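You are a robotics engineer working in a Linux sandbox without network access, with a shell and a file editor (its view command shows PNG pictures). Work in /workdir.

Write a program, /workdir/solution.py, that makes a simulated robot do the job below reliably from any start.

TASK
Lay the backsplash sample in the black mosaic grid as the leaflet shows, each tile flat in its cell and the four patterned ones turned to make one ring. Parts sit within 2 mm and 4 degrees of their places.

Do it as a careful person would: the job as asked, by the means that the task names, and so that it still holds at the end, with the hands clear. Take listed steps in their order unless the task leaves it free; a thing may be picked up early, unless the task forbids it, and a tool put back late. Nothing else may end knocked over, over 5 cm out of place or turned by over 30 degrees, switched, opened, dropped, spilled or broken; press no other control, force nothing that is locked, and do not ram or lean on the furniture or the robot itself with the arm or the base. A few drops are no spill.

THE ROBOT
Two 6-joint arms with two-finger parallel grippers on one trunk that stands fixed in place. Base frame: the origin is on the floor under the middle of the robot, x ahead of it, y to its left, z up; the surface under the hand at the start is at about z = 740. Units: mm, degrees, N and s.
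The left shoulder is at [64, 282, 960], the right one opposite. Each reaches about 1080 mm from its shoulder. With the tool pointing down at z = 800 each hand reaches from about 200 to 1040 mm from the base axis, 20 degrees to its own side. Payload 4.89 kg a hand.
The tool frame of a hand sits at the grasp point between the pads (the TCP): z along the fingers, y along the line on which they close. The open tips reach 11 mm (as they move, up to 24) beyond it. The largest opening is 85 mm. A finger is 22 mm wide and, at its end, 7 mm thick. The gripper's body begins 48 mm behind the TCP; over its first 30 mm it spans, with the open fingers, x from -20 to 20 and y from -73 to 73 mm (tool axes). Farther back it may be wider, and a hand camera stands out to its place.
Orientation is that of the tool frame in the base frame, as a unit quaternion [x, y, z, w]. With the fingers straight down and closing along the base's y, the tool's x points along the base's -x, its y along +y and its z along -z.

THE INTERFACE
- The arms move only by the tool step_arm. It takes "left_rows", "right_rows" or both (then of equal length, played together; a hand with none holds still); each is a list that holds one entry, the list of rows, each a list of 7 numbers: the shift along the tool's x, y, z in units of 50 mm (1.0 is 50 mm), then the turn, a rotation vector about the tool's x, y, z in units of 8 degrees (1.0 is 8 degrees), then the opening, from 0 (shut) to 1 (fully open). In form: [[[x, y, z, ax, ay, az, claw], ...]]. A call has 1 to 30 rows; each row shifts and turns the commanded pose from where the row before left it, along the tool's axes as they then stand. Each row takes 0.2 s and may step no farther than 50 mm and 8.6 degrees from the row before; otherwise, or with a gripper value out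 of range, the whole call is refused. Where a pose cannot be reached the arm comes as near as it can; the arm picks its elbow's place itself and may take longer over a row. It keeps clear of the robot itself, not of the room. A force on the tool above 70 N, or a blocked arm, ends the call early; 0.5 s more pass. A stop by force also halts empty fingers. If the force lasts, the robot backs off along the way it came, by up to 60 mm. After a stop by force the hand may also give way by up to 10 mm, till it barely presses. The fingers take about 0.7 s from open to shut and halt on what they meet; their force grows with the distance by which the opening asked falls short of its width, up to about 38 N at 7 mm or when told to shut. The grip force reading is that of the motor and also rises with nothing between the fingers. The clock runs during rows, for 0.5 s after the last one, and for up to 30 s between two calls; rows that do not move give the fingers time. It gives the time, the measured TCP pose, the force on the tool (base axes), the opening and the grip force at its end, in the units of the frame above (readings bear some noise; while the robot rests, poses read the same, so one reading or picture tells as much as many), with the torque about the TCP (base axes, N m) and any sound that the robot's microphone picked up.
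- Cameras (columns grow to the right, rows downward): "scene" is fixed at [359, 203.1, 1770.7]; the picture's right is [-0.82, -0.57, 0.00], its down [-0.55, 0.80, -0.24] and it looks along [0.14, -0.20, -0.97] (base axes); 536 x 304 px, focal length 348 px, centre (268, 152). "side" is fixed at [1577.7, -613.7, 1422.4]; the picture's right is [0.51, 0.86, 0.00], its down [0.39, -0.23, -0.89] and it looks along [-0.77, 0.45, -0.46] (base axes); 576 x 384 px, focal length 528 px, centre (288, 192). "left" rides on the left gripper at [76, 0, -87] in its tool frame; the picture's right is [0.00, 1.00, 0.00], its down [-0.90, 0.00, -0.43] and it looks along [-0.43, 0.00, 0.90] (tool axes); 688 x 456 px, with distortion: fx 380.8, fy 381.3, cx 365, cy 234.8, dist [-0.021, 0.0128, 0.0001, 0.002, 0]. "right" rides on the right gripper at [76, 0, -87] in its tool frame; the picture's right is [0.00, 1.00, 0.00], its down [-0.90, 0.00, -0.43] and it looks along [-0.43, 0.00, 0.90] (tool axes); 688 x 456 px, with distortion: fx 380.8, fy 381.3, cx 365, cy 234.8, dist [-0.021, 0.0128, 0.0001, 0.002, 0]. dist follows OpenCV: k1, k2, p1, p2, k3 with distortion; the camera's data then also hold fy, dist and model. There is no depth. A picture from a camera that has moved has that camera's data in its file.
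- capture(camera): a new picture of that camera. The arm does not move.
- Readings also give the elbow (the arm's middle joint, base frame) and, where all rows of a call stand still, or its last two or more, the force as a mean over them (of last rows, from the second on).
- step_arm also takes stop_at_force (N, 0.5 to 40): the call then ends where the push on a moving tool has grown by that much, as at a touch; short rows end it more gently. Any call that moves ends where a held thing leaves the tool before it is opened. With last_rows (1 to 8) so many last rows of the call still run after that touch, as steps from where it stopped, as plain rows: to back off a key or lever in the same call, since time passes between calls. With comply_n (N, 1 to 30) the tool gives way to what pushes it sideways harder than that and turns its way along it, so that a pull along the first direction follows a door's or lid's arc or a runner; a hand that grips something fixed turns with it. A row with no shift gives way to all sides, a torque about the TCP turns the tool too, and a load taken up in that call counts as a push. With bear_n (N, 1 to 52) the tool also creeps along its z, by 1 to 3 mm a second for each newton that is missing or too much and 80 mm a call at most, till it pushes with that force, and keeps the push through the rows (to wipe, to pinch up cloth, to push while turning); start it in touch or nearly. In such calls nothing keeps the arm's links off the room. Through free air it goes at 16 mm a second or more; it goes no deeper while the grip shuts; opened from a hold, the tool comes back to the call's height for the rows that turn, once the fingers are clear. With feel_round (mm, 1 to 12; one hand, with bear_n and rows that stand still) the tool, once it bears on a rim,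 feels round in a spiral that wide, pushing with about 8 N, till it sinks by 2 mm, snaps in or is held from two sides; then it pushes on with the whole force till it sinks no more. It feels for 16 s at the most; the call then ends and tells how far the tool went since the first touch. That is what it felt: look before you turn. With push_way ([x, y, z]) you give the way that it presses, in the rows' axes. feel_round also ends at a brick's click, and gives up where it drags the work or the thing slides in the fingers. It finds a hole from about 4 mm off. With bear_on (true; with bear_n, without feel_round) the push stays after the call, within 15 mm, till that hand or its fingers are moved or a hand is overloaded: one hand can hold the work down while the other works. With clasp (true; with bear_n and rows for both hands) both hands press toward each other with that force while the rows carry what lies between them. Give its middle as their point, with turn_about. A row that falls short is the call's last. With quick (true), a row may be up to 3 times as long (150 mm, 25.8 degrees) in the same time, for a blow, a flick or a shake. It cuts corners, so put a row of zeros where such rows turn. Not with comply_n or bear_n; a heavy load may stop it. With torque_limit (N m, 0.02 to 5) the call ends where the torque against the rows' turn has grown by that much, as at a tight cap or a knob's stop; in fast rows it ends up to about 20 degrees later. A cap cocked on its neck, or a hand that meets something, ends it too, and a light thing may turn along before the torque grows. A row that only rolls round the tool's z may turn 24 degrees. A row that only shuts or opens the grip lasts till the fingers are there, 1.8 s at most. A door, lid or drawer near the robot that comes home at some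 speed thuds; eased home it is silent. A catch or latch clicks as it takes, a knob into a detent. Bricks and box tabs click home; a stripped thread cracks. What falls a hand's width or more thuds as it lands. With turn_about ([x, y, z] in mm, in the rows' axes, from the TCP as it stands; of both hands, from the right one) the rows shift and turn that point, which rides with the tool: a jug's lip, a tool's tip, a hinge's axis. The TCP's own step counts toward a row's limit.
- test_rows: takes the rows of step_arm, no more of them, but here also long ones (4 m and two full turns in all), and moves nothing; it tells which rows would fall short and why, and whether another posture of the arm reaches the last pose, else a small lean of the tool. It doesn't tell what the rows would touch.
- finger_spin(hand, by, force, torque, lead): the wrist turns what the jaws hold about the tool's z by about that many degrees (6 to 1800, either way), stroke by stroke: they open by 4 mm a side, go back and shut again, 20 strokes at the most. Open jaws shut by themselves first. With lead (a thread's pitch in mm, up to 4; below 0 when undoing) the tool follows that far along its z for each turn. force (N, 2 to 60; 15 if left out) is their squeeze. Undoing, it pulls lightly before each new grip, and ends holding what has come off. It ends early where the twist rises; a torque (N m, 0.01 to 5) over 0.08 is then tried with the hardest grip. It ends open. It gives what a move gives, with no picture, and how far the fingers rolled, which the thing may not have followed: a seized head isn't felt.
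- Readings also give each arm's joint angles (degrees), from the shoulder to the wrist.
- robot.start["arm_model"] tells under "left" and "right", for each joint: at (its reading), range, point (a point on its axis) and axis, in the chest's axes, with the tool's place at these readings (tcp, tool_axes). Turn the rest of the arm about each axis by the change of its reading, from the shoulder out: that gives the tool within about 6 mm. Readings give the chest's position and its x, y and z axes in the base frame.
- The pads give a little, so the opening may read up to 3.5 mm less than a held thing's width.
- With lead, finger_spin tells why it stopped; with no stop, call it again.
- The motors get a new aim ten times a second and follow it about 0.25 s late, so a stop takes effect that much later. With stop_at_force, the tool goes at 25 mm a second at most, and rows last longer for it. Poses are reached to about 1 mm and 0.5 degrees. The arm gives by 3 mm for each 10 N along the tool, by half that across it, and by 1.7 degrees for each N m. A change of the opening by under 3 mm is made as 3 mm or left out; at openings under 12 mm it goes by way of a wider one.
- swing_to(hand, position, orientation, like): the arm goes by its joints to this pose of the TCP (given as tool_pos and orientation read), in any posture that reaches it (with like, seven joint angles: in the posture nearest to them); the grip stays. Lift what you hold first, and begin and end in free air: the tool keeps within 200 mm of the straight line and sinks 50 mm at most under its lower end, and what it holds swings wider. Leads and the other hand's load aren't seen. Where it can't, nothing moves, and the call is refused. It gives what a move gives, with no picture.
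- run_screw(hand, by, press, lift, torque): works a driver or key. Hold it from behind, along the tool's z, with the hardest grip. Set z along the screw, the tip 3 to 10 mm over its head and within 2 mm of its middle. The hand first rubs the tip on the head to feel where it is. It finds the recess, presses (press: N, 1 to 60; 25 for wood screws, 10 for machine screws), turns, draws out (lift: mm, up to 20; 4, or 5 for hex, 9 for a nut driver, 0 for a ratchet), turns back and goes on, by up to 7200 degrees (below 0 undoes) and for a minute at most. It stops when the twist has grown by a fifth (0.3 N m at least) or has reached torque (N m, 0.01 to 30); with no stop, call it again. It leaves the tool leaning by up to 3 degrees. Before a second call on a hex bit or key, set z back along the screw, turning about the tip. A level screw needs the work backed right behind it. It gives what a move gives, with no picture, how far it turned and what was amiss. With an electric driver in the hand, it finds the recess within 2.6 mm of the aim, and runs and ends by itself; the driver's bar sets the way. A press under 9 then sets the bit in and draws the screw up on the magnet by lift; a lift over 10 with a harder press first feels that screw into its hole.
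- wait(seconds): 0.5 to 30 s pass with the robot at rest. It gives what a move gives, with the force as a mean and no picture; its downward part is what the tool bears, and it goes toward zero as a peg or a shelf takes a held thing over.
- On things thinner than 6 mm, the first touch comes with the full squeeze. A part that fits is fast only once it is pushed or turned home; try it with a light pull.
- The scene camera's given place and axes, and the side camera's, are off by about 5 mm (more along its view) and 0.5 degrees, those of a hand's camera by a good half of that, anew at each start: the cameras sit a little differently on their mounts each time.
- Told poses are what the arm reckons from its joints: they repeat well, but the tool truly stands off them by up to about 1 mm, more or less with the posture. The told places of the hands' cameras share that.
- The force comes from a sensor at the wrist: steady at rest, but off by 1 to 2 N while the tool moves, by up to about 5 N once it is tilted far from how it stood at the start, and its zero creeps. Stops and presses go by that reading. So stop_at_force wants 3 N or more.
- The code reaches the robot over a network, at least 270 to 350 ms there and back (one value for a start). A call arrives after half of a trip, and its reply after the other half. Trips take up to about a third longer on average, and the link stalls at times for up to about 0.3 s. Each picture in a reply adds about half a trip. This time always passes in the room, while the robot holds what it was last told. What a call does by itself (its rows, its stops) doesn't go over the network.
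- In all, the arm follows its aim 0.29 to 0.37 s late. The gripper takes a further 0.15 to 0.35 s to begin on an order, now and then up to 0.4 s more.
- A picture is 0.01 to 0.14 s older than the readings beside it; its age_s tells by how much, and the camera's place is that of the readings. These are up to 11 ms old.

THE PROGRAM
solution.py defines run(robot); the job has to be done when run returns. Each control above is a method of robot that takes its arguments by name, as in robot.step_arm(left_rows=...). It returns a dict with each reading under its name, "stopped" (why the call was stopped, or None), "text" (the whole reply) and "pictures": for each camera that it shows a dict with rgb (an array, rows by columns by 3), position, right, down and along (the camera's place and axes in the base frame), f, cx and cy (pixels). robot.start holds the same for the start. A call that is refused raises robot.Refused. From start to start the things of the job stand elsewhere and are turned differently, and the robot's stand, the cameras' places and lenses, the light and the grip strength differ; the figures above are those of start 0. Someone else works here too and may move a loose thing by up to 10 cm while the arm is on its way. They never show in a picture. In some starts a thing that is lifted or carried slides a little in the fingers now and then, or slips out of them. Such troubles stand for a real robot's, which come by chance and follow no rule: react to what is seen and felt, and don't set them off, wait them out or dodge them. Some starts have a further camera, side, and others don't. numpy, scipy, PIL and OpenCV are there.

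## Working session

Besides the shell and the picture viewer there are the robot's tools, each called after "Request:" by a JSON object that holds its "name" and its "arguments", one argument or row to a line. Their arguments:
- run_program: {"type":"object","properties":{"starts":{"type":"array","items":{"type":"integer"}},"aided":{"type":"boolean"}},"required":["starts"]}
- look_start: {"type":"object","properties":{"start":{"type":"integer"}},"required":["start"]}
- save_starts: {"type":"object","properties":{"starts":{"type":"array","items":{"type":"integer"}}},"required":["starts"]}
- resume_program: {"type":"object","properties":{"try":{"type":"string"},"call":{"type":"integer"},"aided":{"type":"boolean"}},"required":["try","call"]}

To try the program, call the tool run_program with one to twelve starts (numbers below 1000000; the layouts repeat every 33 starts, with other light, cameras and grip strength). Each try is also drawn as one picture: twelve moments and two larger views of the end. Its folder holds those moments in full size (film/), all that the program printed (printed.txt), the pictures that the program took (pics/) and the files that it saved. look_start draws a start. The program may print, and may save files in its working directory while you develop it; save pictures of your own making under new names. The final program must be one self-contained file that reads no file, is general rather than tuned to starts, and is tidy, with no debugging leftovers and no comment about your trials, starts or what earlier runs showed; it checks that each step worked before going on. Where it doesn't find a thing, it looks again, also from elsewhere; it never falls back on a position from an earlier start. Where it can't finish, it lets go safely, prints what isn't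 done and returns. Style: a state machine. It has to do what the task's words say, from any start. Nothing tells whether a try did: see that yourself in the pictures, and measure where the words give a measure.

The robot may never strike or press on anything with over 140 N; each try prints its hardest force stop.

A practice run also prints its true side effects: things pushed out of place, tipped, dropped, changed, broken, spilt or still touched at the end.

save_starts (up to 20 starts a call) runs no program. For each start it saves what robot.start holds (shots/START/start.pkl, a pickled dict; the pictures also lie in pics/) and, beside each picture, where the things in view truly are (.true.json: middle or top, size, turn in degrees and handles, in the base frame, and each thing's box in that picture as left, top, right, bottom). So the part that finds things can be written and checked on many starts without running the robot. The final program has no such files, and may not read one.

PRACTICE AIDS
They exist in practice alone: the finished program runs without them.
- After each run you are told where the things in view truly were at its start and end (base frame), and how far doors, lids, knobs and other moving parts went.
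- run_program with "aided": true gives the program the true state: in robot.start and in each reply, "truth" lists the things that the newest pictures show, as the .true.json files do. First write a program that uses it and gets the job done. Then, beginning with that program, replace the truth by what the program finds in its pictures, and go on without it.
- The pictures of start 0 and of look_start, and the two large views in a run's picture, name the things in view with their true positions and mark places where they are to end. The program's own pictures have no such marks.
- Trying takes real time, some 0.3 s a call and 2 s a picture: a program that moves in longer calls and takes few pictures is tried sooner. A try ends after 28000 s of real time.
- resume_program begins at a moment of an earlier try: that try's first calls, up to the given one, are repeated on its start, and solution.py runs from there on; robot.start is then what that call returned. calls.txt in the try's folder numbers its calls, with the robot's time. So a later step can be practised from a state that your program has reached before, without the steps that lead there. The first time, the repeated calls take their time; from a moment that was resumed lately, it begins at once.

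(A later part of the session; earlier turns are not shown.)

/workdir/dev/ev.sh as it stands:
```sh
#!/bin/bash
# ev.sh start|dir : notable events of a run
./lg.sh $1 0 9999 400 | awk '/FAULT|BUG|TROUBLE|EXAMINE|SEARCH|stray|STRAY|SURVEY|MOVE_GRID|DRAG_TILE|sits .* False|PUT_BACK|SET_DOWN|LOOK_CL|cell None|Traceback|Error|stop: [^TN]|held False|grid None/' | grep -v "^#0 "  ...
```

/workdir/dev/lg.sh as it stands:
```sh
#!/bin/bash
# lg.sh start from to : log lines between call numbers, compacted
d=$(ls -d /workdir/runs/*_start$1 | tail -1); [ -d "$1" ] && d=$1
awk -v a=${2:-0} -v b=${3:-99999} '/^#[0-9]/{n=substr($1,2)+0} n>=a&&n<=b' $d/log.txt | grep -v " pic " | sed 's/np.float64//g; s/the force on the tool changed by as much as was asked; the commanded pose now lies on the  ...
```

```bash
cd /workdir/dev; cat parts/70_job.py
```

```text
# ------------------------------------------------------------------- the job

STATIONS = ((455, 1245, -14 * DEG), (490, 1280, 25 * DEG))   # x, z and lean for a look at the bench
MOST_STEPS, MOST_TROUBLES, MOST_SURVEYS, MOST_MISFITS = 600, 45, 3, 6
DRAG_FORCE, HOOK_FORCE = 5.0, 18.0      # with which the fingers bear on a tile, and in a cell of the grid
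PROUD = 1.7     # a laid tile that feels this much too high is not in its seat
SURE = 2.5      # a tile's place in more doubt than this wants a closer look


class NoWay(Trouble):
    """An arm can't get to a place; it has not moved."""


class Job:
    """A state machine: each state is a method that gives the next one."""

    def __init__(self, robot):
        self.robot, readings = robot, dict(robot.start)
        self.arms = [Arm(robot, side, readings) for side in ("left", "right")]
        self.arm = self.arms[1]
        self.world = self.planner = self.move = self.load = None
        self.stations, self.close_views, self.surveyed_grid, self.surveys = [], [], None, 0
        self.unsearched, self.given_up = [], False
        self.misfits = [0] * len(PLAN)  # how often each cell's tile has stood proud
        self.displaced = np.zeros(2)    # by how much the hands have moved the grid

    def run(self):
        state, troubles = self.survey, 0
        for _ in range(MOST_STEPS):
            try:
                state = state()
            except Exception as trouble:    # a refused call or a failed fit ends in safety as well
                print(f"{state.__name__}: {trouble}")
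                troubles += 1
                state = self.recover if troubles <= MOST_TROUBLES else None
            if state is None:
                break
        self.finish()

    # -- moving and looking

    def held_on(self, stopped):
        """Checks, after a move, that it ran through and that the load is still there."""
        if self.load and stopped:
            self.arm.grip(0)
        if self.load and self.arm.width < self.load.tile.kind.size[1] - 5:
            raise Trouble(f"the {self.load.tile.kind.name} tile left the hand")
        if stopped:
            raise Trouble(f"the {self.arm.side} arm was stopped: {stopped}")

    def travel(self, goal):
        arm, load = self.arm, self.load and (self.load.tile.kind, self.load.held)
        ways = self.planner.route(arm, goal, arm.width if load else max(arm.width, arm.opening), load)
        way = next((way for way in itertools.islice(ways, 6) if arm.can_follow(way)), None)
        if way is None:
            raise NoWay(f"the {arm.side} arm has no way to {np.round(goal[:3])}")
        arm.parked = False
        self.held_on(arm.move(*way, step=25.0 if load else 45.0))

    def park(self, arm):
        if not arm.parked:
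            self.arm = arm
            self.travel(arm.rest)
            arm.parked = True

    def go(self, arm, goal, opening=None):
        """Brings an arm to a goal, with the other one out of its way."""
        for other in self.arms:
            if other is not arm:
                self.park(other)
        self.arm = arm
        if opening is not None:
            arm.opening = opening
        self.travel(goal)

    def view_of(self, point, distances, other_eye=None):
        """A picture of a place, by the arm at work if it can."""
        arms = [self.arm] if self.load else sorted(self.arms, key=lambda arm: arm is not self.arm)
        for some, arm in itertools.product((distances, np.add(distances, 200)), arms):
            for aim in self.planner.viewpoints(arm, point, some, other_eye)[:3]:
                try:
                    self.go(arm, aim, None if self.load else AJAR)
                except NoWay:
                    continue
                view = arm.look()
                view.blockers += [self.load.solid(view)] if self.load else []
                return view
        raise Trouble(f"no camera gets a view of {np.round(point)}")

    def find_grid_again(self):
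        """Finds the grid after it has been moved."""
        for distances in ((260, 320), (400, 480)):
            if self.world.seek_grid(self.view_of(self.world.grid[:3], distances)):
                return
        raise Trouble("the grid does not show")

    def lose(self, tile, near):
        """Gives a tile up for lost, to be sought near a place first."""
        self.world.tiles = [other for other in self.world.tiles if other is not tile]
        self.unsearched, self.world.examined = self.world.search_spots(near), []

    def review(self, tile):
        """Measures a loose tile from nearby."""
        tile.doubt = min(tile.doubt, SURE)
        if tile not in self.world.notice(self.view_of(tile.pose[:3], (220, 280, 350)), 750):
            self.lose(tile, tile.pose)

    # -- getting to know the bench

    def survey(self):
        """Takes pictures from high up, finds the grid in them and maps what stands round it."""
        self.surveys += 1
        for arm in self.arms:
            if self.planner:
                self.park(arm)
            arm.opening = OPEN
        move_both(self.arms, [at_height(arm.aim, max(arm.aim[2], 1150)) for arm in self.arms])
        self.stations, aside = [], 230 + 40 * (self.surveys - 1)
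        for x, z, lean in STATIONS:
            pictures = []
            for back, out in ((0, 0), (0, 80), (70, 0)):
                dx, dz = back * heading(lean + 25 * DEG)
                move_both(self.arms, [np.array([x - dx, arm.outward * (aside + out), z - dz, lean, 0, 0])
                                      for arm in self.arms])
                pictures.append([arm.look() for arm in self.arms])
            for arm, views in zip(self.arms, zip(*pictures)):
                self.stations.append((arm, views[0], apply(np.linalg.inv(views[0].frame), stereo_points(*views))))
        move_both(self.arms, [arm.rest for arm in self.arms])
        for arm in self.arms:
            arm.parked = True
        views = [view for _, view, _ in self.stations]
        score, grid = max((find_grid(view, AREA_LOW, AREA_HIGH) for view in views), key=lambda found: found[0])
        for arm in self.arms:
            colours = [bench_colour(view, grid) for own, view, _ in self.stations if own is arm]
            arm.bench = next((colour for colour in colours if colour is not None), None)
        if score < (0.45 if self.world else 0.7) or any(arm.bench is None for arm in self.arms):
            print("survey: the grid does not show")
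            return self.survey if self.surveys < MOST_SURVEYS else None
        if self.world is None:
            self.world = World(grid)
            self.planner = Planner(self.world, self.arms)
        self.world.set_grid(grid)
        self.surveyed_grid, self.world.attempts, self.world.examined = self.world.grid, [], []
        self.map_room()
        return self.calibrate

    def map_room(self):
        for arm, view, _ in self.stations:
            view.remount(arm.mount)
            view.bench = arm.bench
        points = trusted_points([apply(view.frame, cloud) for _, view, cloud in self.stations],
                                [view for _, view, _ in self.stations])
        self.world.room = Room(points, self.surveyed_grid, self.world.things()[1:])

    def calibrate(self):
        """Finds how a hand's camera truly sits, by looks at the grid from several sides."""
        arm = next((arm for arm in self.arms if not arm.calibrated), None)
        if arm is None:
            return self.take_stock
        world, fits, yaws = self.world, [], []
        for distance in (280, 200, 300, 220, 260, 240, 320, 210):
            options = self.planner.viewpoints(arm, world.grid[:3], np.array([0, 50, 110]) + distance)
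            if not options:
                break
            aim = max(options, key=lambda aim: min([70 * DEG] + [abs(wrap(aim[5] - yaw)) for yaw in yaws]))
            yaws.append(aim[5])
            try:
                self.go(arm, aim, OPEN)
            except NoWay:
                continue
            before, fit = world.grid, world.seek_grid(arm.look(), loose=8.0)
            if np.linalg.norm(world.grid[:2] - before[:2]) > 14:
                fits, yaws = [], yaws[-1:]
            fits += [fit] if fit else []
            if len(fits) == 4:
                break
        if len(fits) < 3:
            raise Trouble(f"the {arm.side} camera got too few views of the grid")
        mount, grid, miss = solve_mount(fits)
        if miss > 0.7:
            raise Trouble(f"the {arm.side} camera's views of the grid do not agree")
        arm.mount, arm.calibrated = mount, True
        world.set_grid(grid)
        self.close_views += [fit.edges[0].view for fit in fits]
        return self.calibrate

    def take_stock(self):
        """Finds the tiles and the free parts of the bench in the pictures so far."""
        world, views = self.world, [view for _, view, _ in self.stations]
        grid, world.grid, world.tiles = world.grid, self.surveyed_grid, []
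        self.map_room()
        for view in views:
            world.notice(view, 1150)
        self.map_room()
        world.grid = grid
        for view in self.close_views:
            world.notice(view)
        world.room.map_bench(views, [(self.surveyed_grid, GRID_SIZE)] + world.things())
        self.close_views, self.unsearched = [], world.search_spots()
        return self.choose

    # -- deciding and searching

    def choose(self):
        """Picks the next move toward the first of the leaflet's steps that is not done."""
        world = self.world
        if self.given_up:
            return self.return_grid
        if world.filled - world.felt:
            return self.feel_seat
        if not world.empty():
            return self.inspect
        world.hints = [hint for hint in world.hints if hint[0] in world.missing()]
        if world.hints:
            return self.examine
        if world.missing() and self.unsearched:
            return self.search
        kind = PLAN[world.empty()[0]][0]
        self.move = self.planner.next_move(kind)
        if isinstance(self.move, Carry):
            return self.pick
        if self.move:
            return self.drag_tile if isinstance(self.move, Drag) and self.move.tile else self.move_grid
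        if any(tile.doubt > SURE for tile in world.tiles):
            return self.look_closer
        print(f"choose: no way to lay a {kind.name} tile")
        self.given_up = self.surveys >= MOST_SURVEYS
        return self.choose if self.given_up else self.survey

    def look_closer(self):
        self.review(max(self.world.tiles, key=lambda tile: tile.doubt))
        return self.choose

    def search(self):
        """Looks at the next place where a missing tile may lie."""
        view = self.view_of(np.r_[self.unsearched.pop(0), TABLE_Z + 10], (370, 440))
        self.world.notice(view, 750)
        self.world.gather_hints(view)
        return self.choose

    def examine(self):
        """Follows the next hint, with close looks from two sides."""
        world = self.world
        kind, near = world.hints.pop(0)
        world.examined.append((kind, near))
        point = np.r_[near, GRID_Z + 10]
        first = self.view_of(point, (190, 250))
        if world.see_grid(first) is None and gap_to(near, world.grid, GRID_SIZE) < 0:
            self.find_grid_again()
        second = self.view_of(point, (190, 250), first.eye)
        world.see_grid(second, fixed=True)
        world.account_for(kind, near, [first, second])
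        return self.choose

    # -- carrying a tile

    def confirm(self, tile, view):
        """Tells whether a tile still lies where it is to be taken, and looks for it if not."""
        if tile.stray:
            self.world.see_grid(view)
            if self.world.see_stray(view, tile):
                return True
        elif tile in self.world.notice(view):
            return True
        if tile in self.world.tiles and not tile.stray:
            self.review(tile)
        else:
            self.lose(tile, tile.pose)
        return False

    def pick(self):
        """Measures a tile from just above it, grips it and lifts it."""
        grasp = self.move.grasp
        arm, tile, quarter = grasp.arm, grasp.tile, grasp.key[1]
        self.world.note(grasp.key, tile.pose)
        for _ in range(3):
            self.go(arm, moved(grasp.aim, z=HOVER), AJAR)
            grasp = self.confirm(tile, arm.look()) and self.planner.regrasp(grasp)
            if not grasp:
                return self.choose
            if arm.miss(grasp.aim) < 25:
                break
        arm.opening = grasp.opening
        arm.move(moved(grasp.aim, z=30), step=20.0)
        arm.settle(moved(grasp.aim, z=16), 1.0)
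        short = arm.feel_down(grasp.aim[2])
        if short > 1.8 or arm.miss(grasp.aim) > 3:
            raise Trouble(f"the fingers stay {short:.1f} mm short of their grasp")
        arm.grip(0)
        if not -2.5 < arm.width - tile.kind.size[1] < 4.5 or arm.aim[2] > grasp.aim[2] + short + 3:
            raise Trouble(f"the fingers get no hold on the {tile.kind.name} tile")
        self.world.tiles.remove(tile)
        self.load = Load(tile, quarter, gripped(arm.tool, tile.pose, quarter))
        self.held_on(arm.move(at_height(arm.aim, max(arm.aim[2] + 15, CARRY_Z)), step=12.0))
        return self.put_back if self.on_edge() else self.carry

    def on_edge(self):
        """Whether the load is a liner that has been taken by two of its rounded edges."""
        return self.load.tile.kind is LINER and self.arm.width > LINER.size[1] + 2

    def seat(self):
        """The aim that puts the load where it is to go; None if the arm can't bring it there."""
        arm, load, move = self.arm, self.load, self.move
        if move.cell is not None:
            seat = self.planner.best_seat(arm, load.tile.kind, load.held, move.cell, arm.aim[5], -6)
            move.target = seat and seat[1]
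        return None if move.target is None else arm.unwound(aim_of(move.target @ np.linalg.inv(load.held)))

    def over(self, aim):
        """From where to measure a load: over its place or, once it has given trouble, against another background."""
        arm, load, across = self.arm, self.load, heading(aim[5] + 90 * DEG)
        inward = across * np.copysign(1, across @ (self.world.grid[:2] - aim[:2]))
        beside = at_height(moved(aim, *((0, -25, 25)[load.troubles % 3] * inward)), CARRY_Z)
        free = self.planner.ease(arm, [beside], arm.width, 0, (load.tile.kind, load.held))[0] >= -6
        return beside if free else at_height(aim, CARRY_Z)

    def carry(self):
        """Brings the load over its place, and there measures both."""
        arm, load, world = self.arm, self.load, self.world
        just_found = False
        for _ in range(5):
            aim = self.seat()
            if aim is None:
                break
            self.go(arm, self.over(aim))
            view = arm.look()
            if not load.measure(view):
                raise Trouble(f"the {load.tile.kind.name} tile does not show between the fingers")
            view.blockers.append(load.solid(view))
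            if self.move.cell is None:
                world.notice(view)
                if not self.planner.is_free(load.tile.kind, pose_of(self.move.target)):
                    break
            elif world.see_grid(view) is None and not just_found:
                self.find_grid_again()
                just_found = True
                continue
            aim = self.seat()
            if aim is not None and arm.miss(self.over(aim)) < 8:
                return self.lay
        raise Trouble(f"the {load.tile.kind.name} tile can't be brought to its place")

    def lay(self):
        """Lowers the load as far as the fingers can go, and lets go of it."""
        arm, tile, move, world = self.arm, self.load.tile, self.move, self.world
        aim = self.seat()
        lowest = max(aim[2], self.planner.lowest(aim, tile.kind.size[1]) + 1.0)
        if arm.miss(aim) > 8:
            self.held_on(arm.move(at_height(aim, CARRY_Z), step=20.0))
        arm.settle(at_height(aim, max(lowest + 5, aim[2] + 13)), 0.7)
        self.held_on(None)
        short = arm.feel_down(lowest)
        self.held_on(None)
        if short > 2.5 and move.cell is not None:
            raise Trouble(f"the {tile.kind.name} tile stays {short:.1f} mm short of its place")
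        self.let_go()
        if move.cell is None:
            world.tiles.append(Tile(tile.kind, lying(tile.kind, move.target[:2, 3], pose_of(move.target)[5]), 3.0))
            return self.choose
        world.filled.add(move.cell)
        return self.check

    def let_go(self):
        """Opens the fingers and draws them up; a liner that would stay on its edge is tipped over first."""
        arm, on_edge, self.load = self.arm, self.on_edge(), None
        arm.grip(arm.width + 9)
        if on_edge:
            arm.move(moved(arm.aim, *(11 * heading(arm.aim[5] + 90 * DEG))), step=12.0)
        arm.rise(14)
        arm.opening = AJAR
        arm.rise(HOVER - 14)

    def check(self):
        """Looks whether the tile just laid sits in its cell."""
        view, cell = self.arm.look(), self.move.cell
        if self.world.see_grid(view) and self.world.sits(view, cell):
            return self.choose
        return self.question([cell])

    def feel_seat(self):
        """Puts a fingertip on a laid tile, which stands proud if it rides on a rib."""
        world = self.world
        cell = min(world.filled - world.felt)
        world.felt.add(cell)
        tap = self.planner.tap(cell)
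        if tap is None:
            return self.choose
        arm, aim = tap
        height = self.touch(arm, aim) - arm.early
        arm.rise(PRESS_HOVER)
        if abs(height) < PROUD:
            arm.early += height / 2
            return self.choose
        self.misfits[cell] += 1
        if self.misfits[cell] >= MOST_MISFITS:
            return self.choose
        world.proud = {cell}
        return self.question([cell])

    def question(self, cells):
        """Takes these cells for empty till a closer look tells more."""
        world = self.world
        world.filled -= set(cells)
        world.felt -= set(cells)
        world.hints = [(PLAN[cell][0], world.cell(cell)[:2, 3]) for cell in cells]
        self.unsearched = world.search_spots(world.grid)
        return self.examine

    def put_back(self):
        """Brings a load that gives trouble back to the bench."""
        arm, load = self.arm, self.load
        target = self.planner.resting_place(arm, load.tile, load.held, self.arms)
        target = frame_of(load.tile.pose) if target is None else target
        self.go(arm, at_height(aim_of(target @ np.linalg.inv(load.held)), CARRY_Z))
        return self.set_down

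    def set_down(self):
        """Lowers the load on whatever lies below it, and lets go."""
        arm, load = self.arm, self.load
        arm.feel_down(self.planner.lowest(arm.aim, arm.width) + 1.0)
        self.lose(load.tile, arm.aim)
        self.let_go()
        return self.choose

    # -- sliding things

    def touch(self, arm, aim):
        """Brings the shut fingers down on something; tells how far above the aim they meet it."""
        self.go(arm, moved(aim, z=PRESS_HOVER), 0.0)
        arm.grip(0)
        arm.settle(moved(aim, z=20), 1.5)
        return arm.feel_down(aim[2] - 9) - 9

    def slide(self, move, force):
        """Presses the shut fingers on something and draws it along; tells how far they went."""
        arm, aim = move.arm, move.aim
        off = self.touch(arm, aim)
        if not -7 < off < 4.5:
            raise Trouble(f"the fingers meet nothing within {off:.1f} mm of the expected height")
        start, press = arm.aim, {"bear_n": force, "push_way": list(map(float, -UP @ arm.tool[:3, :3]))}
        stopped = arm.play(arm.still(3), **press)
        for _ in range(8):
            rest = start[:2] + move.shift - arm.aim[:2]
            if stopped or rest @ unit(move.shift) < 3:
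                break
            stopped = arm.play(arm.rows([moved(arm.aim, *rest)], 5.0)[:MOST_ROWS], **press)
        went = arm.aim[:2] - start[:2]
        arm.move(moved(arm.aim, *(-2 * unit(went)), 6), at_height(arm.aim, aim[2] + PRESS_HOVER), step=15.0)
        return went

    def push(self, move):
        """Sets the open fingers down beside the grid and pushes it along; tells how far it went."""
        arm, way = move.arm, unit(move.shift)
        self.go(arm, moved(move.aim, z=HOVER), OPEN)
        arm.settle(moved(move.aim, z=30), 1.5)
        if arm.feel_down(move.aim[2]) > 2.5:
            raise Trouble("the fingers don't get down beside the grid")
        for _ in range(3):
            if not arm.move(moved(move.aim, *move.shift), step=5.0, stop_at_force=35.0):
                break
        clear = moved(arm.aim, *(-SHOVE_GAP * way))
        arm.move(clear, moved(clear, z=HOVER), step=15.0)
        return clear[:2] - move.aim[:2]

    def drag_tile(self):
        """Slides a tile to where it can be taken, or a stray one into its cell."""
        tile, world = self.move.tile, self.world
        if tile.doubt > SURE:
            self.review(tile)
            return self.choose
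        world.note(self.move.key, tile.pose)
        tile.doubt = 10.0
        went = self.slide(self.move, DRAG_FORCE)
        if tile.stray:
            self.lose(tile, tile.pose)
            world.hints.insert(0, (tile.kind, tile.pose[:2] + went / 2))
            return self.examine
        tile.pose = shifted(tile.pose, went)
        view = self.view_of(shifted(tile.pose, -went / 2)[:3], (260, 330))
        if tile not in world.notice(view, 750):
            self.lose(tile, tile.pose)
        return self.choose

    def move_grid(self):
        """Pulls or pushes the grid, after a look at it and at its way."""
        move, world = self.move, self.world
        planned = world.grid
        world.note(move.key, planned)
        view = self.view_of(shifted(planned, move.shift / 2)[:3], (330, 400))
        if world.see_grid(view, 2.0) is None:
            self.find_grid_again()
        world.notice(view)
        before = world.grid
        off = before[:2] + turned(move.aim[:2] - planned[:2], before[5] - planned[5]) - move.aim[:2]
        if np.linalg.norm(off) > 6 or self.planner.lane(move)[1]:
            return self.choose
        move.aim = moved(move.aim, *off)
        world.grid = shifted(before, self.push(move) if isinstance(move, Shove) else self.slide(move, HOOK_FORCE))
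        try:
            self.find_grid_again()
        finally:
            self.displaced += world.grid[:2] - before[:2]
        return self.choose

    # -- ending

    def inspect(self):
        """Looks the whole sample over once more."""
        world, unseen, amiss = self.world, self.world.filled - self.world.vouched, []
        world.tiles = []
        for _ in range(3):
            if unseen:
                view = self.view_of(np.mean([world.cell(cell)[:3, 3] for cell in unseen], 0), (330, 400))
                if world.see_grid(view, 2.0) is None:
                    self.find_grid_again()
                    continue
                verdicts = {cell: world.sits(view, cell) for cell in unseen}
                amiss += [cell for cell in unseen if verdicts[cell] is False]
                unseen = {cell for cell in unseen if verdicts[cell] is None}
        return self.question([*amiss, *unseen]) if amiss or unseen else self.return_grid

    def return_grid(self):
        """Pushes the grid back by as much as the hands have moved it."""
        self.move = self.planner.way_back(-self.displaced)
        return self.move_grid if self.move else None

    def recover(self):
        """Gets the hand up and clear after a step that went wrong."""
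        arm = self.arm
        if self.planner is None:
            return None
        if self.load and arm.width < self.load.tile.kind.size[1] - 5:
            self.lose(self.load.tile, arm.aim)
            self.load = None
        if self.load is None and arm.opening == 0 and arm.width > 4:
            arm.grip(arm.width + 9)
        if arm.aim[2] < CARRY_Z - 3:
            arm.move(at_height(arm.aim, CARRY_Z), step=12.0)
        if self.load is None:
            return self.choose if all(arm.calibrated for arm in self.arms) else self.calibrate
        self.load.troubles += 1
        return (self.carry, self.carry, self.put_back, self.put_back, self.set_down)[min(self.load.troubles, 5) - 1]

    def finish(self):
        """Lets go of any load, takes the hands away and tells how the job stands."""
        steps = [self.set_down] * bool(self.load) + [partial(self.park, arm) for arm in self.arms if self.planner]
        for step in steps:
            try:
                step()
            except Exception as trouble:
                print(f"finish: {trouble}")
        laid = self.world.filled if self.world else set()
        amiss = [kind.name for cell, (kind, *_) in enumerate(PLAN)
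                 if cell not in laid or self.misfits[cell] >= MOST_MISFITS]
        if amiss:
            print("Not done: tiles that don't lie flat in their cells:", ", ".join(amiss))
        else:
            print("Done: all tiles are laid.")
        if np.linalg.norm(self.displaced) > 40:
            print(f"Not done: the grid stands {np.linalg.norm(self.displaced):.0f} mm from its place.")


def run(robot):
    Job(robot).run()
```

```bash
cd /workdir/dev; cat parts/60_plan.py
```

```text
# ------------------------------------------------------------------ planning

FINGER_HALF, FINGER_THICK = 11.0, 7.5
BACK_THICK, BACK_RISE = 12.8, 4.7   # a finger is this thick from this far above its tip on
GRIP_DEPTH, LEAST_DEPTH = 7.0, 4.8
HOVER = 58.0            # of the TCP over a grasp, for a look at the tile
PRESS_HOVER = 30.0      # of the shut fingers over a tile, before and after a slide
CARRY_Z = TABLE_Z + 72  # of the TCP with a load
SHOVE_GAP = 8.0         # between the fingers and the grid before a push
LOW_TOP = TABLE_Z + 36  # tiles and grid stay below this
MARGINS = (6.0, -2.0, -10.0)    # round the arm's ample balls; the later ones where there is no other way
AJAR = 72.0             # the opening of an empty hand on its way


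@dataclass
class Grasp:
    arm: Arm
    tile: Tile
    key: tuple          # side, quarter turns against the tile, shift along the fingers' width
    aim: np.ndarray
    opening: float
    cost: float

    @property
    def held(self):
        """The tile in the tool's frame."""
        return np.linalg.inv(tool_frame(self.aim)) @ frame_of(self.tile.pose)


@dataclass
class Carry:
    """Take a tile to a cell or, if that is None, to a place on the bench."""
    grasp: Grasp
    cell: int
    target: np.ndarray  # the tile's frame there


@dataclass
class Drag:
    """Slide a tile, or with None the grid, under the shut fingers."""
    arm: Arm
    tile: Tile
    key: tuple
    aim: np.ndarray     # where the fingers bear on it
    shift: np.ndarray


@dataclass
class Shove:
    """Push the grid by one of its sides, with both open fingers."""
    arm: Arm
    key: tuple
    aim: np.ndarray     # where the fingers stand beside it
    shift: np.ndarray


def shifted(pose, xy):
    return pose + np.r_[xy, 0, 0, 0, 0]


def touching(aims):
    """The aims at which the lowest part of the shut fingers, not the TCP, is at these aims' places."""
    aims = np.array(aims, float)
    tips = np.array([(x, y, tip_length(0)) for x in (-11, 11) for y in (-7, 7)])
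    corners = np.einsum("...ij,kj->...ki", axes_of(aims), tips)
    weights = np.exp(-corners[..., 2:])
    aims[..., :3] -= (weights * corners).sum(-2) / weights.sum(-2)
    return aims


class Planner:
    def __init__(self, world, arms):
        self.world, self.arms = world, arms
        self.margin = MARGINS[0]

    def without(self, tiles, plan, *arguments):
        """What a plan gives with some tiles out of the way."""
        known, self.world.tiles = self.world.tiles, [t for t in self.world.tiles if t not in tiles]
        result = plan(*arguments)
        self.world.tiles = known
        return result

    # -- what the arms can do

    def leeway(self, arm, aims, width, load=None):
        """For each aim the reach to spare and the arm's room; `load` is a kind and its held frame."""
        aims = np.asarray(aims, float)
        spare, centres, radii = arm.posture(aims, width)
        room = (self.world.room.room_round(centres) - radii).min(1)
        room = np.minimum(room, (centres[:, :, 2] - radii - LOW_TOP)[:, radii > 23].min(1) + 6)
        if load:
            kind, held = load
            half = kind.size[1] / 2
            spots = apply(held, np.outer([-1, 0, 1], [kind.size[0] / 2 - half, 0, 0]))
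            spots = aims[:, None, :3] + np.einsum("nij,kj->nki", axes_of(aims), spots)
            room = np.minimum(room, self.world.room.room_round(spots).min(1) - 1.3 * half)
        return spare - 4 - max(self.margin, 0), room - self.margin

    def ease(self, arm, aims, width, rise, load=None):
        """How well the arm can come down on each aim; below 0 if it can't."""
        aims = arm.unwound(aims)
        column = np.concatenate([moved(aims, z=k * rise) for k in (0, 0.5, 1)])
        return np.minimum(*self.leeway(arm, column, width, load)).reshape(3, -1).min(0)

    def route(self, arm, goal, width, load=None):
        """Aims that lead the arm clear of everything to a goal, as short and low as may be."""
        start, goal = arm.aim, arm.unwound(goal)
        spare, room = self.leeway(arm, [start, goal], width, load)
        least_spare, least_room = min(spare.min(), 0) - 3, min(room.min() - 1, 12)

        def length(way):
            steps = np.diff([start, *way], axis=0)
            return np.linalg.norm(steps[:, :3] * [1, 1, 3 if load else 1], axis=1).sum()

        ways = [[goal], [np.r_[start[:3], goal[3:]], goal], [np.r_[goal[:3], start[3:]], goal]]
        middle, low = (start + goal) / 2, max(start[2], goal[2])
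        for z in {low, low + 50, low + 120, max(low, 1080), max(low, 1180)}:
            ways += [[at_height(start, z), goal], [at_height(goal, z), goal],
                     [at_height(start, z), at_height(goal, z), goal]]
            for x, y in itertools.product((-240, -120, -50, 0, 50, 120, 240), repeat=2):
                via = at_height(moved(middle, x, y), z)
                first, last = np.r_[via[:3], start[3:]], np.r_[via[:3], goal[3:]]
                ways += [[via, goal], [first, last, goal], [at_height(start, z), first, last, goal],
                         [first, last, at_height(goal, z), goal]]
        for way in sorted(ways, key=lambda way: round(length(way)) + 5 * len(way)):
            aims = between([start, *way], 15, 6 * DEG)
            spare, room = self.leeway(arm, aims, width, load)
            ends = np.minimum(np.arange(len(aims)), np.arange(len(aims))[::-1])
            if spare.min() >= least_spare and (room >= np.minimum(least_room + ends, max(least_room, 8))).all():
                yield way

    def viewpoints(self, arm, point, distances, other_eye=None):
        """Aims from which the hand's camera has a point in the middle of its picture, the best first;
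        if another picture's eye is given, only those that show the point from a different side."""
        point = np.asarray(point, float)
        bearing = arm.bearing(point)
        options = np.array(list(itertools.product(distances, range(-150, 151, 30), (0, 15, 30, 45, -15))), float)
        aims = np.array([np.r_[point, lean * heading(bearing), bearing + turn] for turn, lean in options[:, 1:] * DEG])
        axes, distance = axes_of(aims), options[:, 0]
        sight = axes @ [-np.sin(15 * DEG), 0, np.cos(15 * DEG)]
        eyes = point - distance[:, None] * sight
        aims[:, :3] = eyes - axes @ arm.lens[:3, 3]
        aims = arm.unwound(aims)
        spare, room = self.leeway(arm, aims, OPEN)
        good = (spare > 15) & (room > 15) & (aims[:, 2] > LOW_TOP + 40) & (aims[:, 0] > 280)
        if other_eye is not None:
            good &= sight @ unit(point - other_eye) < np.cos(22 * DEG)
        cost = (distance * (1 + 1.5 * (1 + sight[:, 2])) + 15 * np.abs(aims[:, 5] - arm.aim[5])
                + 60 * np.hypot(*aims[:, 3:5].T))
        return [aims[k] for k in np.argsort(cost) if good[k] and not self.world.room.hidden(eyes[k], point[None])[0]]

    # -- taking a tile

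    def bite(self, tile, quarter, along):
        """Where the fingers find room beside a tile: aim, opening and cost; None if they don't."""
        yaw, width = tile.pose[5] + quarter * 90 * DEG, tile.kind.size[1]
        middle = tile.pose[:2] + along * heading(yaw)
        top = tile.top(middle + np.outer([-1, 1], width / 2 * heading(yaw + 90 * DEG))).min()

        def under(room):
            one = patch((-FINGER_HALF - 2, FINGER_HALF + 2), (width / 2, width / 2 + room))
            return self.world.floor(middle + turned(np.vstack([one, -one]), yaw), tile).max()

        best = None
        for play in (6.0, 4.5, 3.2, 2.3):
            drawn_up = tip_length(width) - tip_length(width + 2 * play)
            tips = max(top - GRIP_DEPTH, under(play + FINGER_THICK + min(play, 3)) + 0.3,
                       under(play + BACK_THICK) - BACK_RISE - drawn_up)
            cost = 3 * (6 - play) + 0.5 * abs(along) + 12 * (tips - top + GRIP_DEPTH)
            if top - tips >= LEAST_DEPTH and (best is None or cost < best[2]):
                best = np.r_[middle, tips + tip_length(width), 0, 0, yaw], width + 2 * play, cost
            if tips == top - GRIP_DEPTH:
                break
        return best

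    def grasps(self, tile, arms=None, margin=0.0):
        """The ways to take a tile, the best first."""
        arms = [arm for arm in arms or self.arms if np.linalg.norm(tile.pose[:2] - arm.base[:2]) < 950 - margin]
        square = tile.kind.size[0] == tile.kind.size[1]
        quarters, shifts = ((0, 1), (0, 7, -7)) if square else ((0,), (0, 12, -12, 22, -22))
        found = []
        for quarter, along in itertools.product(quarters, shifts):
            bite = self.bite(tile, quarter, along) if arms else None
            for arm in arms if bite else ():
                aim, opening, cost = bite
                aims = arm.unwound([aim, aim + [0, 0, 0, 0, 0, np.pi]])
                ease = np.minimum(self.ease(arm, aims, opening, HOVER), self.ease(arm, moved(aims, z=HOVER), AJAR, 0))
                for half in (0, 1):
                    key = (arm.side, quarter + 2 * half, along * (1 - 2 * half))
                    if ease[half] >= margin:
                        found.append(Grasp(arm, tile, key, aims[half], opening, cost + max(0, 30 - ease[half])))
        return sorted(found, key=lambda grasp: grasp.cost)

    def untried_grasps(self, tile):
        return [grasp for grasp in self.grasps(tile) if not self.world.tried(grasp.key, tile.pose)]

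    def regrasp(self, grasp):
        """The same grasp on a tile that has been measured anew."""
        return next((new for new in self.grasps(grasp.tile, [grasp.arm], -4) if new.key == grasp.key), None)

    # -- laying it

    def best_seat(self, arm, kind, held, cell, yaw, margin=0.0):
        """The cost and the tile's frame of the best way to hold it in a cell, for a hand that comes with this yaw."""
        frames = [self.world.cell(cell) @ frame_of([0, 0, 0, 0, 0, 2 * np.pi * k / kind.turns])
                  for k in range(kind.turns)]
        aims = arm.unwound([aim_of(frame @ np.linalg.inv(held)) for frame in frames])
        options = []
        for frame, aim, ease in zip(frames, aims, self.ease(arm, aims, kind.size[1] + 10, HOVER - 10, (kind, held))):
            fingers = frame[:2, 3] + np.outer([-1, 1], (kind.size[1] / 2 + 6) * heading(aim[5] + 90 * DEG))
            crowded = self.world.floor(fingers).max() > GRID_Z + GRID_RIDGE + 1
            if ease >= margin:
                options.append((max(0, 30 - ease) + 3 * abs(aim[5] - yaw) + 8 * crowded, frame))
        return min(options, key=lambda option: option[0], default=None)

    def lowest(self, aim, width):
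        """The least height of the TCP at which the fingertips stay clear of what lies below."""
        one = patch((-FINGER_HALF, FINGER_HALF), (width / 2 + 0.5, width / 2 + FINGER_THICK))
        under = self.world.floor(aim[:2] + turned(np.vstack([one, -one]), aim[5])).max()
        return under + tip_length(width) + FINGER_HALF * np.hypot(*aim[3:5])

    def best_carry(self, grasps, cell):
        """The cost and the plan of the best way to bring a tile to a cell with one of these grasps."""
        best = (np.inf, None)
        for grasp in grasps:
            if grasp.cost < best[0]:
                seat = self.best_seat(grasp.arm, grasp.tile.kind, grasp.held, cell, grasp.aim[5])
                cost = grasp.cost + seat[0] if seat else np.inf
                if cost < best[0]:
                    best = (cost, Carry(grasp, cell, seat[1]))
        return best

    def reach(self, arm, cell, shifts=((0, 0),)):
        """How easily an arm could lay a tile in a cell after each of these shifts of the grid."""
        kind, seat = PLAN[cell][0], pose_of(self.world.cell(cell))
        z = seat[2] + kind.size[2] / 2 - GRIP_DEPTH + tip_length(kind.size[1])
        yaws = seat[5] + np.arange(0, 360, 90 if kind.size[0] == kind.size[1] else 180) * DEG
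        aims = [[*(seat[:2] + shift), z, 0, 0, yaw] for shift in shifts for yaw in yaws]
        return self.ease(arm, aims, kind.size[1] + 10, HOVER - 10).reshape(len(shifts), -1).max(1)

    def servers(self, cells):
        """The arms that can lay a tile in one of these cells."""
        return [arm for arm in self.arms if any(self.reach(arm, cell)[0] >= 0 for cell in cells)]

    def tap(self, cell):
        """An arm and an aim that put the shut fingers on a laid tile, near its middle; None if there are none."""
        kind, seat = PLAN[cell][0], pose_of(self.world.cell(cell))
        along, turn = np.array(list(itertools.product((0, 0.2, -0.2), np.arange(4) * 90 * DEG))).T
        aims = np.tile(moved(seat, z=kind.size[2] / 2), (len(turn), 1))
        aims[:, :2] += np.outer(along * kind.size[0], heading(seat[5]))
        aims[:, 5] += turn
        options = [(10 * arm.parked + 30 * abs(off) + abs(aim[5] - arm.aim[5]), (arm, aim)) for arm in self.arms
                   for off, aim in zip(along, arm.unwound(touching(aims)))
                   if self.ease(arm, [aim], 0, PRESS_HOVER)[0] >= -6]
        return min(options, key=lambda option: option[0], default=(0, None))[1]

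    # -- making a tile available

    def gaps(self, points, things):
        return np.min([gap_to(points, pose, size) for pose, size in things], 0)

    def is_free(self, kind, pose):
        return self.gaps(outline(pose, pose[5], kind.size), self.world.things()).min() > 8

    def places(self, tile, near, avoid=(), gap=20.0):
        """Free poses for a tile on the bench, the nearest first."""
        room, things = self.world.room, self.world.things(tile) + list(avoid)
        xy = room.xy[::2, ::2][room.usable[::2, ::2] > tile.kind.size[1] / 2 + 2]
        xy = xy[self.gaps(xy, things) > tile.kind.size[1] / 2 + gap]
        yaws = self.world.grid[5] + np.arange(0, 360, 30) * DEG
        for spot in xy[np.argsort(np.linalg.norm(xy - near[:2], axis=1))]:
            edges = spot + turned(outline((0, 0), 0, tile.kind.size, 12), yaws[:, None])
            free = (self.gaps(edges, things).min(1) > gap) & (room.usable[room.index(edges)].min(1) > 0)
            for yaw in sorted(yaws[free], key=lambda yaw: abs(wrap(yaw - near[5]))):
                yield lying(tile.kind, spot, yaw)

    def grasps_at(self, tile, pose, arms, margin):
        """The grasps that there would be on a tile if it lay at this pose."""
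        grasps = self.without([tile], self.grasps, Tile(tile.kind, pose, 0.0), arms, margin)
        return [grasp for grasp in grasps if grasp.cost < 26 and abs(grasp.key[2]) < 10]

    def resting_place(self, arm, tile, held, takers, avoid=()):
        """A tile's frame on the bench, where this arm can put it and one of the takers can take it."""
        for gap in (20.0, 14.0):
            for pose in self.places(tile, tile.pose, avoid, gap):
                if all(min(np.linalg.norm(pose[:2] - a.base[:2]) for a in group) < 905 for group in ([arm], takers)):
                    aim = aim_of(frame_of(pose) @ np.linalg.inv(held))
                    if (self.ease(arm, [aim], AJAR, HOVER, (tile.kind, held))[0] >= 5
                            and self.grasps_at(tile, pose, takers, 10)):
                        return frame_of(pose)
        return None

    def presses(self, tile):
        """The ways to put a fingertip on a tile, the best first: arm, key (side, spot and lean) and aim."""
        xs, ys = ((0.0, off, -off) for off in np.maximum(np.array(tile.kind.size[:2]) / 2 - 9, 7))
        options = np.array(list(itertools.product(xs, ys, (0, 15, 26, 34, 42, 50), range(-60, 61, 15),
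                                                  (0, 45, -45, 90, -90, 160, -160))))
        spots, (lean, swing, turn) = options[:, :2], options[:, 2:].T
        xy, found = tile.pose[:2] + turned(spots, tile.pose[5]), []
        for arm in self.arms:
            way = np.arctan2(*(tile.pose[:2] - arm.base[:2])[::-1]) + swing * DEG
            aims = np.c_[xy, tile.top(xy), (lean * DEG)[:, None] * heading(way), way + turn * DEG]
            aims = arm.unwound(touching(aims))
            ease = self.ease(arm, aims, 0, PRESS_HOVER)
            cost = (lean + 20 * (np.abs(spots) > 7).sum(1) + np.abs(swing) / 4 + np.abs(turn) / 20
                    + 2 * np.maximum(0, 20 - ease))
            found += [(cost[k], arm, (arm.side, *options[k, :3]), aims[k]) for k in np.flatnonzero(ease >= 0)]
        return [(arm, key, aim) for _, arm, key, aim in sorted(found, key=lambda press: press[0])
                if not self.world.tried(key, tile.pose)]

    def drag(self, tile, shift, presses):
        """A slide by the best press that allows it. A liner that goes sideways tends to roll unless it is
        pressed on its rear edge."""
        if tile.kind is LINER:
            crosswise = unit(shift) @ heading(tile.pose[5] + 90 * DEG)
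            rear = [press for press in presses if press[1][2] * crosswise < -1.5]
            presses = rear[:40] + [press for press in presses if press[1][2] == 0]
        return next((Drag(arm, tile, key, aim, shift) for arm, key, aim in presses[:80]
                     if self.ease(arm, np.linspace(aim, moved(aim, *shift), 6), 0, PRESS_HOVER).min() >= 0), None)

    def lanes(self, tile, takers, avoid):
        """Straight slides that end where a tile can be taken: the shift and the tiles in the way."""
        room, edge = self.world.room, outline(tile.pose, tile.pose[5], tile.kind.size, 8)
        steps, found = np.arange(0, 270, 10.0), []
        others = [t for t in self.world.tiles if t is not tile]
        for way in heading(np.arange(0, 360, 10) * DEG):
            swept = edge + steps[:, None, None] * way
            gaps = np.array([gap_to(swept, pose, size).min(1) for pose, size in self.world.things(tile)])
            tight = gaps < np.minimum(gaps[:, :1] - 1, 6)
            standing = room.top[room.index(swept)]
            hemmed = ((standing > 0) & (standing < LOW_TOP + 15)).sum(1)
            inland = room.usable[room.index(swept.mean(1))]
            for k in range(2, len(steps)):
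                if tight[0, k] or hemmed[k] > hemmed[0] or inland[k] < min(inland[0], 20):
                    break
                blockers = [t for t, close in zip(others, tight[1:]) if close[:k + 1].any()]
                pose = shifted(tile.pose, steps[k] * way)
                if len(blockers) > 2 or (avoid and self.gaps(swept[k], avoid).min() < 8):
                    continue
                if self.without(blockers, self.grasps_at, tile, pose, takers, 12):
                    found.append((steps[k] * way, blockers))
                    break
        return sorted(found, key=lambda lane: 200 * len(lane[1]) + np.linalg.norm(lane[0]))

    def set_aside(self, tile, grasps, takers, avoid=()):
        """A carry to a free place on the bench."""
        for arm in self.arms:
            for grasp in [grasp for grasp in grasps if grasp.arm is arm][:2]:
                target = self.resting_place(arm, tile, grasp.held, takers, avoid)
                if target is not None:
                    return Carry(grasp, None, target)
        return None

    def free_up(self, tile, takers, avoid=(), depth=2):
        """A move that helps to bring a tile out of the zones, to where one of the takers can take it."""
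        grasps = self.untried_grasps(tile)
        carry = self.set_aside(tile, grasps, takers, avoid)
        if carry:
            return carry
        presses = self.presses(tile)
        for shift, blockers in self.lanes(tile, takers if grasps else self.arms, avoid)[:8] if presses else ():
            drag = self.drag(tile, shift, presses)
            if drag and not blockers:
                return drag
            if drag and depth:
                lane = [(shifted(tile.pose, share * shift), tile.kind.size) for share in np.linspace(0, 1, 9)]
                move = self.free_up(blockers[0], self.arms, [*avoid, *lane], depth - 1)
                if move:
                    return move
        return None

    def nudges(self, tile):
        """Short slides of a stray tile: into a cell that it nearly sits in, or to where the fingers find room."""
        world, kind = self.world, tile.kind
        for seat in (pose_of(world.cell(cell)) for cell in world.empty(kind)):
            off, turn = seat[:2] - tile.pose[:2], wrap(seat[5] - tile.pose[5], 2 * np.pi / kind.turns)
            if np.linalg.norm(off) < 20 and abs(turn) < 15 * DEG:
                yield off + 6 * unit(off)
        face = tile.pose[:2] + turned(patch(*[(-side / 2, side / 2) for side in kind.size[:2]]), tile.pose[5])
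        support = world.floor(face, tile).max()
        for distance, way in itertools.product((14, 24, 36), heading(np.arange(0, 360, 30) * DEG)):
            under = np.array([world.floor(face + share * distance * way, tile).max() for share in (0.3, 0.6, 1)])
            pose = shifted(tile.pose, distance * way) * [1, 1, 0, 0, 0, 1]
            pose[2] = under[-1] + kind.size[2] / 2
            inside = gap_to(pose[:2], world.grid, GRID_SIZE) < -20 or under[-1] == TABLE_Z
            if under.max() <= support and inside and self.grasps_at(tile, pose, self.arms, 5):
                yield distance * way

    def mend(self, tile, in_turn):
        """A move that helps to bring a stray tile into a cell or, if it isn't its turn, back on the bench."""
        grasps = self.untried_grasps(tile)
        carries = [self.best_carry(grasps, cell) for cell in self.world.empty(tile.kind) if in_turn]
        carry = min(carries, key=lambda option: option[0], default=(0, None))[1]
        carry = carry or self.set_aside(tile, grasps, self.arms)
        if carry:
            return carry
        presses = self.presses(tile)
        return next(filter(None, (self.drag(tile, shift, presses) for shift in self.nudges(tile))), None)

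    # -- moving the grid

    def grid_ways(self):
        return heading(self.world.grid[5] + np.arange(4) * 90 * DEG)

    def free_run(self, way):
        """How far the grid can slide that way and still stand wholly on the bench, clear of what stands there."""
        grid, room, steps = self.world.grid, self.world.room, np.arange(0, 251, 5.0)
        foot, rim = (outline(grid, grid[5], GRID_SIZE[:2] + more) + steps[:, None, None] * way for more in (-8, 10))
        amiss = (~room.firm[room.index(foot)]).sum(1) + (room.top[room.index(rim)] > 0).sum(1)
        return steps[np.argmax(np.r_[amiss > amiss[0], True]) - 1]

    def hook(self, shift):
        """A pull on the grid by a rib of an empty cell, with a finger's broad back if the cell has room for it."""
        way, options = unit(shift), []
        for cell in self.world.empty():
            kind, frame = PLAN[cell][0], self.world.cell(cell)
            half, across = np.abs([way, turned(way, 90 * DEG)] @ frame[:2, :2]) @ kind.size[:2] / 2
            lead, turns = (FINGER_THICK, (90, -90)) if across > FINGER_HALF + 1 else (FINGER_HALF, (0, 180))
            xy = frame[:2, 3] + way * max(half - lead - 3, 0)
            ahead, aside = turned(xy - self.world.grid[:2], -np.arctan2(way[1], way[0]))
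            for arm, turn in itertools.product(self.arms, turns):
                yaw, key = np.arctan2(way[1], way[0]) + turn * DEG, (arm.side, "hook", cell, turn)
                aim = arm.unwound(touching([*xy, GRID_Z + GRID_FLOOR, 0, 0, yaw]))
                ease = self.ease(arm, np.linspace(aim, moved(aim, *shift), 4), 0, HOVER).min()
                if ease >= 0 and not self.world.tried(key, self.world.grid):
                    cost = (3 * abs(aside) - ahead + 200 * (kind is LINER) + max(0, 40 - ease)
                            + 3 * abs(aim[5] - arm.aim[5]))
                    options.append((cost, Drag(arm, None, key, aim, shift + 4 * way)))
        return min(options, key=lambda option: option[0], default=(0, None))[1]

    def shove(self, shift):
        """A push on the middle of a side of the grid."""
        grid, way, options = self.world.grid, unit(shift), []
        half = np.abs(turned(way, -grid[5])) @ GRID_SIZE[:2] / 2
        xy = grid[:2] - (half + FINGER_HALF + SHOVE_GAP) * way
        for arm, turn in itertools.product(self.arms, (0, 180)):
            yaw, key = np.arctan2(way[1], way[0]) + turn * DEG, (arm.side, "shove", *np.round(way), turn)
            aim = arm.unwound([*xy, TABLE_Z + 4.5 + tip_length(OPEN), 0, 0, yaw])
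            ease = self.ease(arm, np.linspace(aim, moved(aim, *shift), 4), OPEN, HOVER).min()
            if ease >= -6 and not self.world.tried(key, grid):
                cost = 5 * arm.parked + turn / 60 - min(ease, 30)
                options.append((cost, Shove(arm, key, aim, shift + SHOVE_GAP * way)))
        return min(options, key=lambda option: option[0], default=(0, None))[1]

    def lane(self, move):
        """The zones that a move of the grid needs, and the tiles that lie in them."""
        zones = [(shifted(self.world.grid, share * move.shift), GRID_SIZE) for share in (0.5, 1.05)]
        zones += [(move.aim, (2 * FINGER_HALF, OPEN + 30))] if isinstance(move, Shove) else []
        return zones, [tile for tile in self.world.tiles
                       if self.gaps(outline(tile.pose, tile.pose[5], tile.kind.size), zones).min() < 6]

    def better_places(self):
        """Shifts of the grid that bring more of the empty cells within reach, with the earlier cells counting more."""
        shifts = [np.zeros(2)] + [distance * way for way in self.grid_ways()
                                  for distance in np.arange(10, self.free_run(way) + 1, 5)]
        reach = np.transpose([np.max([self.reach(arm, cell, shifts) for arm in self.arms], 0)
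                              for cell in self.world.empty()])
        better = [k for k in range(1, len(shifts)) if tuple(reach[k] >= 3) > tuple(reach[0] >= 0)]
        better.sort(key=lambda k: (tuple(reach[k] < 3), tuple(reach[k] < 8), np.linalg.norm(shifts[k])))
        return [shifts[k] for k in better]

    def bring_grid(self, urgent):
        """A move toward a better place for the grid. A pull needs an empty cell, a push can wait till it is urgent."""
        for shift in self.better_places()[:12]:
            move = self.shove(shift) or self.hook(shift)
            if isinstance(move, Shove) and not urgent:
                return None
            if move:
                zones, blockers = self.lane(move)
                move = self.free_up(blockers[0], self.arms, zones) if blockers else move
            if move:
                return move
        return None

    def way_back(self, shift):
        """A push that takes the grid back by a part of this shift; the one away from the robot comes last."""
        for margin, way in itertools.product(MARGINS, sorted(self.grid_ways(), key=lambda way: way[0])):
            self.margin = margin
            distance = min(shift @ way, self.free_run(way))
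            move = self.shove(distance * way) if distance > 12 else None
            if move:
                return move
        return None

    # -- the next move

    def next_move(self, kind):
        """What to do next toward laying the tiles of this kind; None if there is no way."""
        for margin in MARGINS:
            self.margin = margin
            mends = (self.mend(tile, tile.kind is kind) for tile in list(self.world.tiles) if tile.stray)
            move = next(filter(None, mends), None) or self.move_for(kind)
            if move:
                return move
        return None

    def move_for(self, kind):
        world = self.world
        cells = [cell for cell in world.empty(kind) if self.servers([cell])]
        if not all(self.servers([cell]) for cell in world.empty()):
            move = self.bring_grid(urgent=not cells)
            if move:
                return move
        tiles = [tile for tile in world.loose(kind) if not tile.stray]
        if not tiles or not cells:
            return None
        options = [[self.best_carry(grasps, cell) for cell in cells] for grasps in map(self.untried_grasps, tiles)]
        pairs = zip(*linear_sum_assignment([[min(cost, 1e4) for cost, _ in row] for row in options]))
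        direct = [options[t][c] for t, c in pairs if options[t][c][1]]
        if direct:
            return min(direct, key=lambda option: option[0] + 100 * option[1].grasp.arm.parked)[1]
        moves = (self.free_up(tile, self.servers(cells)) for tile in sorted(tiles, key=lambda tile: tile.pose[0]))
        return next(filter(None, moves), None)
```

```bash
cd /workdir/dev; ./ev.sh 215 220 | grep -v TOUCH | tail -30; ls ../runs | grep 215; ./lg.sh 215 0 700 200 | grep -n "DRAG\|SURVEY\|LOOK_CL\|no way\|SEARCH" | head -40
```

```text
  TROUBLE the patterned tile left the hand
#119 t=241 SEARCH [703.0 -23.0]['patterned']
#122 t=244 EXAMINE [('patterned' [758.0 -25.0])]
   stray [756.1 -24.7 754.2 -25.4 -0.0 -90.5] 
#128 t=255 PICK patterned STRAY [756.1 -24.7 754.2 -25.4 -0.0 -90.5] ('left' 3 0) -> cell 3
   see_stray True [755.0 -26.6 754.7 -25.5 0.0 -90.3] 
#177 t=341 DRAG_TILE Drag ('patterned' [962.4 -129.1 745.0 -99.8] False) ('right' 0 0 15) [966.6 -127.7 775.7 14.3 4.6 17.9] shift [-50.0 0.0]
#180 t=346 DRAG_TILE Drag ('patterned' [959.0 -129.9 745.0 -99.5] False) ('right' 0 0 15) [963.2 -128.5 775.7 14.3 4.6 17.9] shift [-49.2 8.7]
#267 t=511 DRAG_TILE Drag ('long white' [908.6 0.6 745.0 4.0] False) ('right' 0 0 15) [912.5 2.5 775.7 13.4 6.7 26.4] shift [-47.0 17.1]
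#303 t=583 DRAG_TILE Drag ('long white' [923.1 112.4 745.0 83.8] False) ('right' 0 0 34) [919.2 113.4 776.7 28.9 17.9 76.7] shift [-43.3 -25.0]
   #378 stop: stopped in row 8 (right hand): the held thing left the tool; the commanded pose is now the measured one [] [659.6 -106.3 812.2] F [0.6 -0.3 -0.2] w 30.5
  TROUBLE the green tile left the hand
#379 t=734 SEARCH [660.0 -106.0]['green']
#382 t=736 EXAMINE [('green' [695.0 -138.0])]
   stray [696.9 -137.1 753.6 24.4 -0.7 -0.5] 
#388 t=746 PICK green STRAY [696.9 -137.1 753.6 24.4 -0.7 -0.5] ('right' 1 7) -> cell 9
   see_stray True [696.7 -137.3 753.6 24.5 -0.5 -0.7] 
  TROUBLE the blue liner tile stays 2.8 mm short of its place
  TROUBLE the blue liner tile stays 5.7 mm short of its place
  TROUBLE the blue liner tile stays 3.7 mm short of its place
#518 t=966 PUT_BACK 
#520 t=971 SET_DOWN 
#524 t=980 SEARCH [292.0 -92.0]['blue liner']
#553 t=1031 DRAG_TILE Drag ('blue liner' [838.9 188.4 748.0 54.4] False) ('right' 0 7 26) [832.8 192.1 782.1 20.5 16.0 38.0] shift [27.4 -75.2]
#591 t=1107 SURVEY 
#613 t=1149 LOOK_CLOSER 
#616 t=1173 DRAG_TILE Drag ('blue liner' [1045.0 67.3 748.0 97.2] False) ('left' 41 0 50) [1029.6 108.9 781.0 49.2 8.9 55.3] shift [-187.9 -68.4] margin -10.0
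#628 t=1204 SURVEY 
#650 t=1246 LOOK_CLOSER 
#653 t=1270 DRAG_TILE Drag ('blue liner' [1047.8 66.0 748.0 96.0] False) ('left' 41 0 42) [1033.0 104.9 778.3 41.3 7.5 100.3] shift [-160.0 0.0] margin -10.0
025_start215
1:#0 t=0 SURVEY 
65:#82 t=177 SEARCH [342.0 -60.0]['patterned']
95:#119 t=241 SEARCH [703.0 -23.0]['patterned']
142:#177 t=341 DRAG_TILE Drag ('patterned' [962.4 -129.1 745.0 -99.8] False) ('right' 0 0 15) [966.6 -127.7 775.7 14.3 4.6 17.9] shift [-50.0 0.0]
144:#180 t=346 DRAG_TILE Drag ('patterned' [959.0 -129.9 745.0 -99.5] False) ('right' 0 0 15) [963.2 -128.5 775.7 14.3 4.6 17.9] shift [-49.2 8.7]
206:#267 t=511 DRAG_TILE Drag ('long white' [908.6 0.6 745.0 4.0] False) ('right' 0 0 15) [912.5 2.5 775.7 13.4 6.7 26.4] shift [-47.0 17.1]
230:#303 t=583 DRAG_TILE Drag ('long white' [923.1 112.4 745.0 83.8] False) ('right' 0 0 34) [919.2 113.4 776.7 28.9 17.9 76.7] shift [-43.3 -25.0]
282:#379 t=734 SEARCH [660.0 -106.0]['green']
404:#524 t=980 SEARCH [292.0 -92.0]['blue liner']
425:#553 t=1031 DRAG_TILE Drag ('blue liner' [838.9 188.4 748.0 54.4] False) ('right' 0 7 26) [832.8 192.1 782.1 20.5 16.0 38.0] shift [27.4 -75.2]
449:#591 t=1107 SURVEY 
456:#613 t=1149 LOOK_CLOSER 
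458:#616 t=1173 DRAG_TILE Drag ('blue liner' [1045.0 67.3 748.0 97.2] False) ('left' 41 0 50) [1029.6 108.9 781.0 49.2 8.9 55.3] shift [-187.9 -68.4] margin -10.0
463:#628 t=1204 SURVEY 
470:#650 t=1246 LOOK_CLOSER 
472:#653 t=1270 DRAG_TILE Drag ('blue liner' [1047.8 66.0 748.0 96.0] False) ('left' 41 0 42) [1033.0 104.9 778.3 41.3 7.5 100.3] shift [-160.0 0.0] margin -10.0
```

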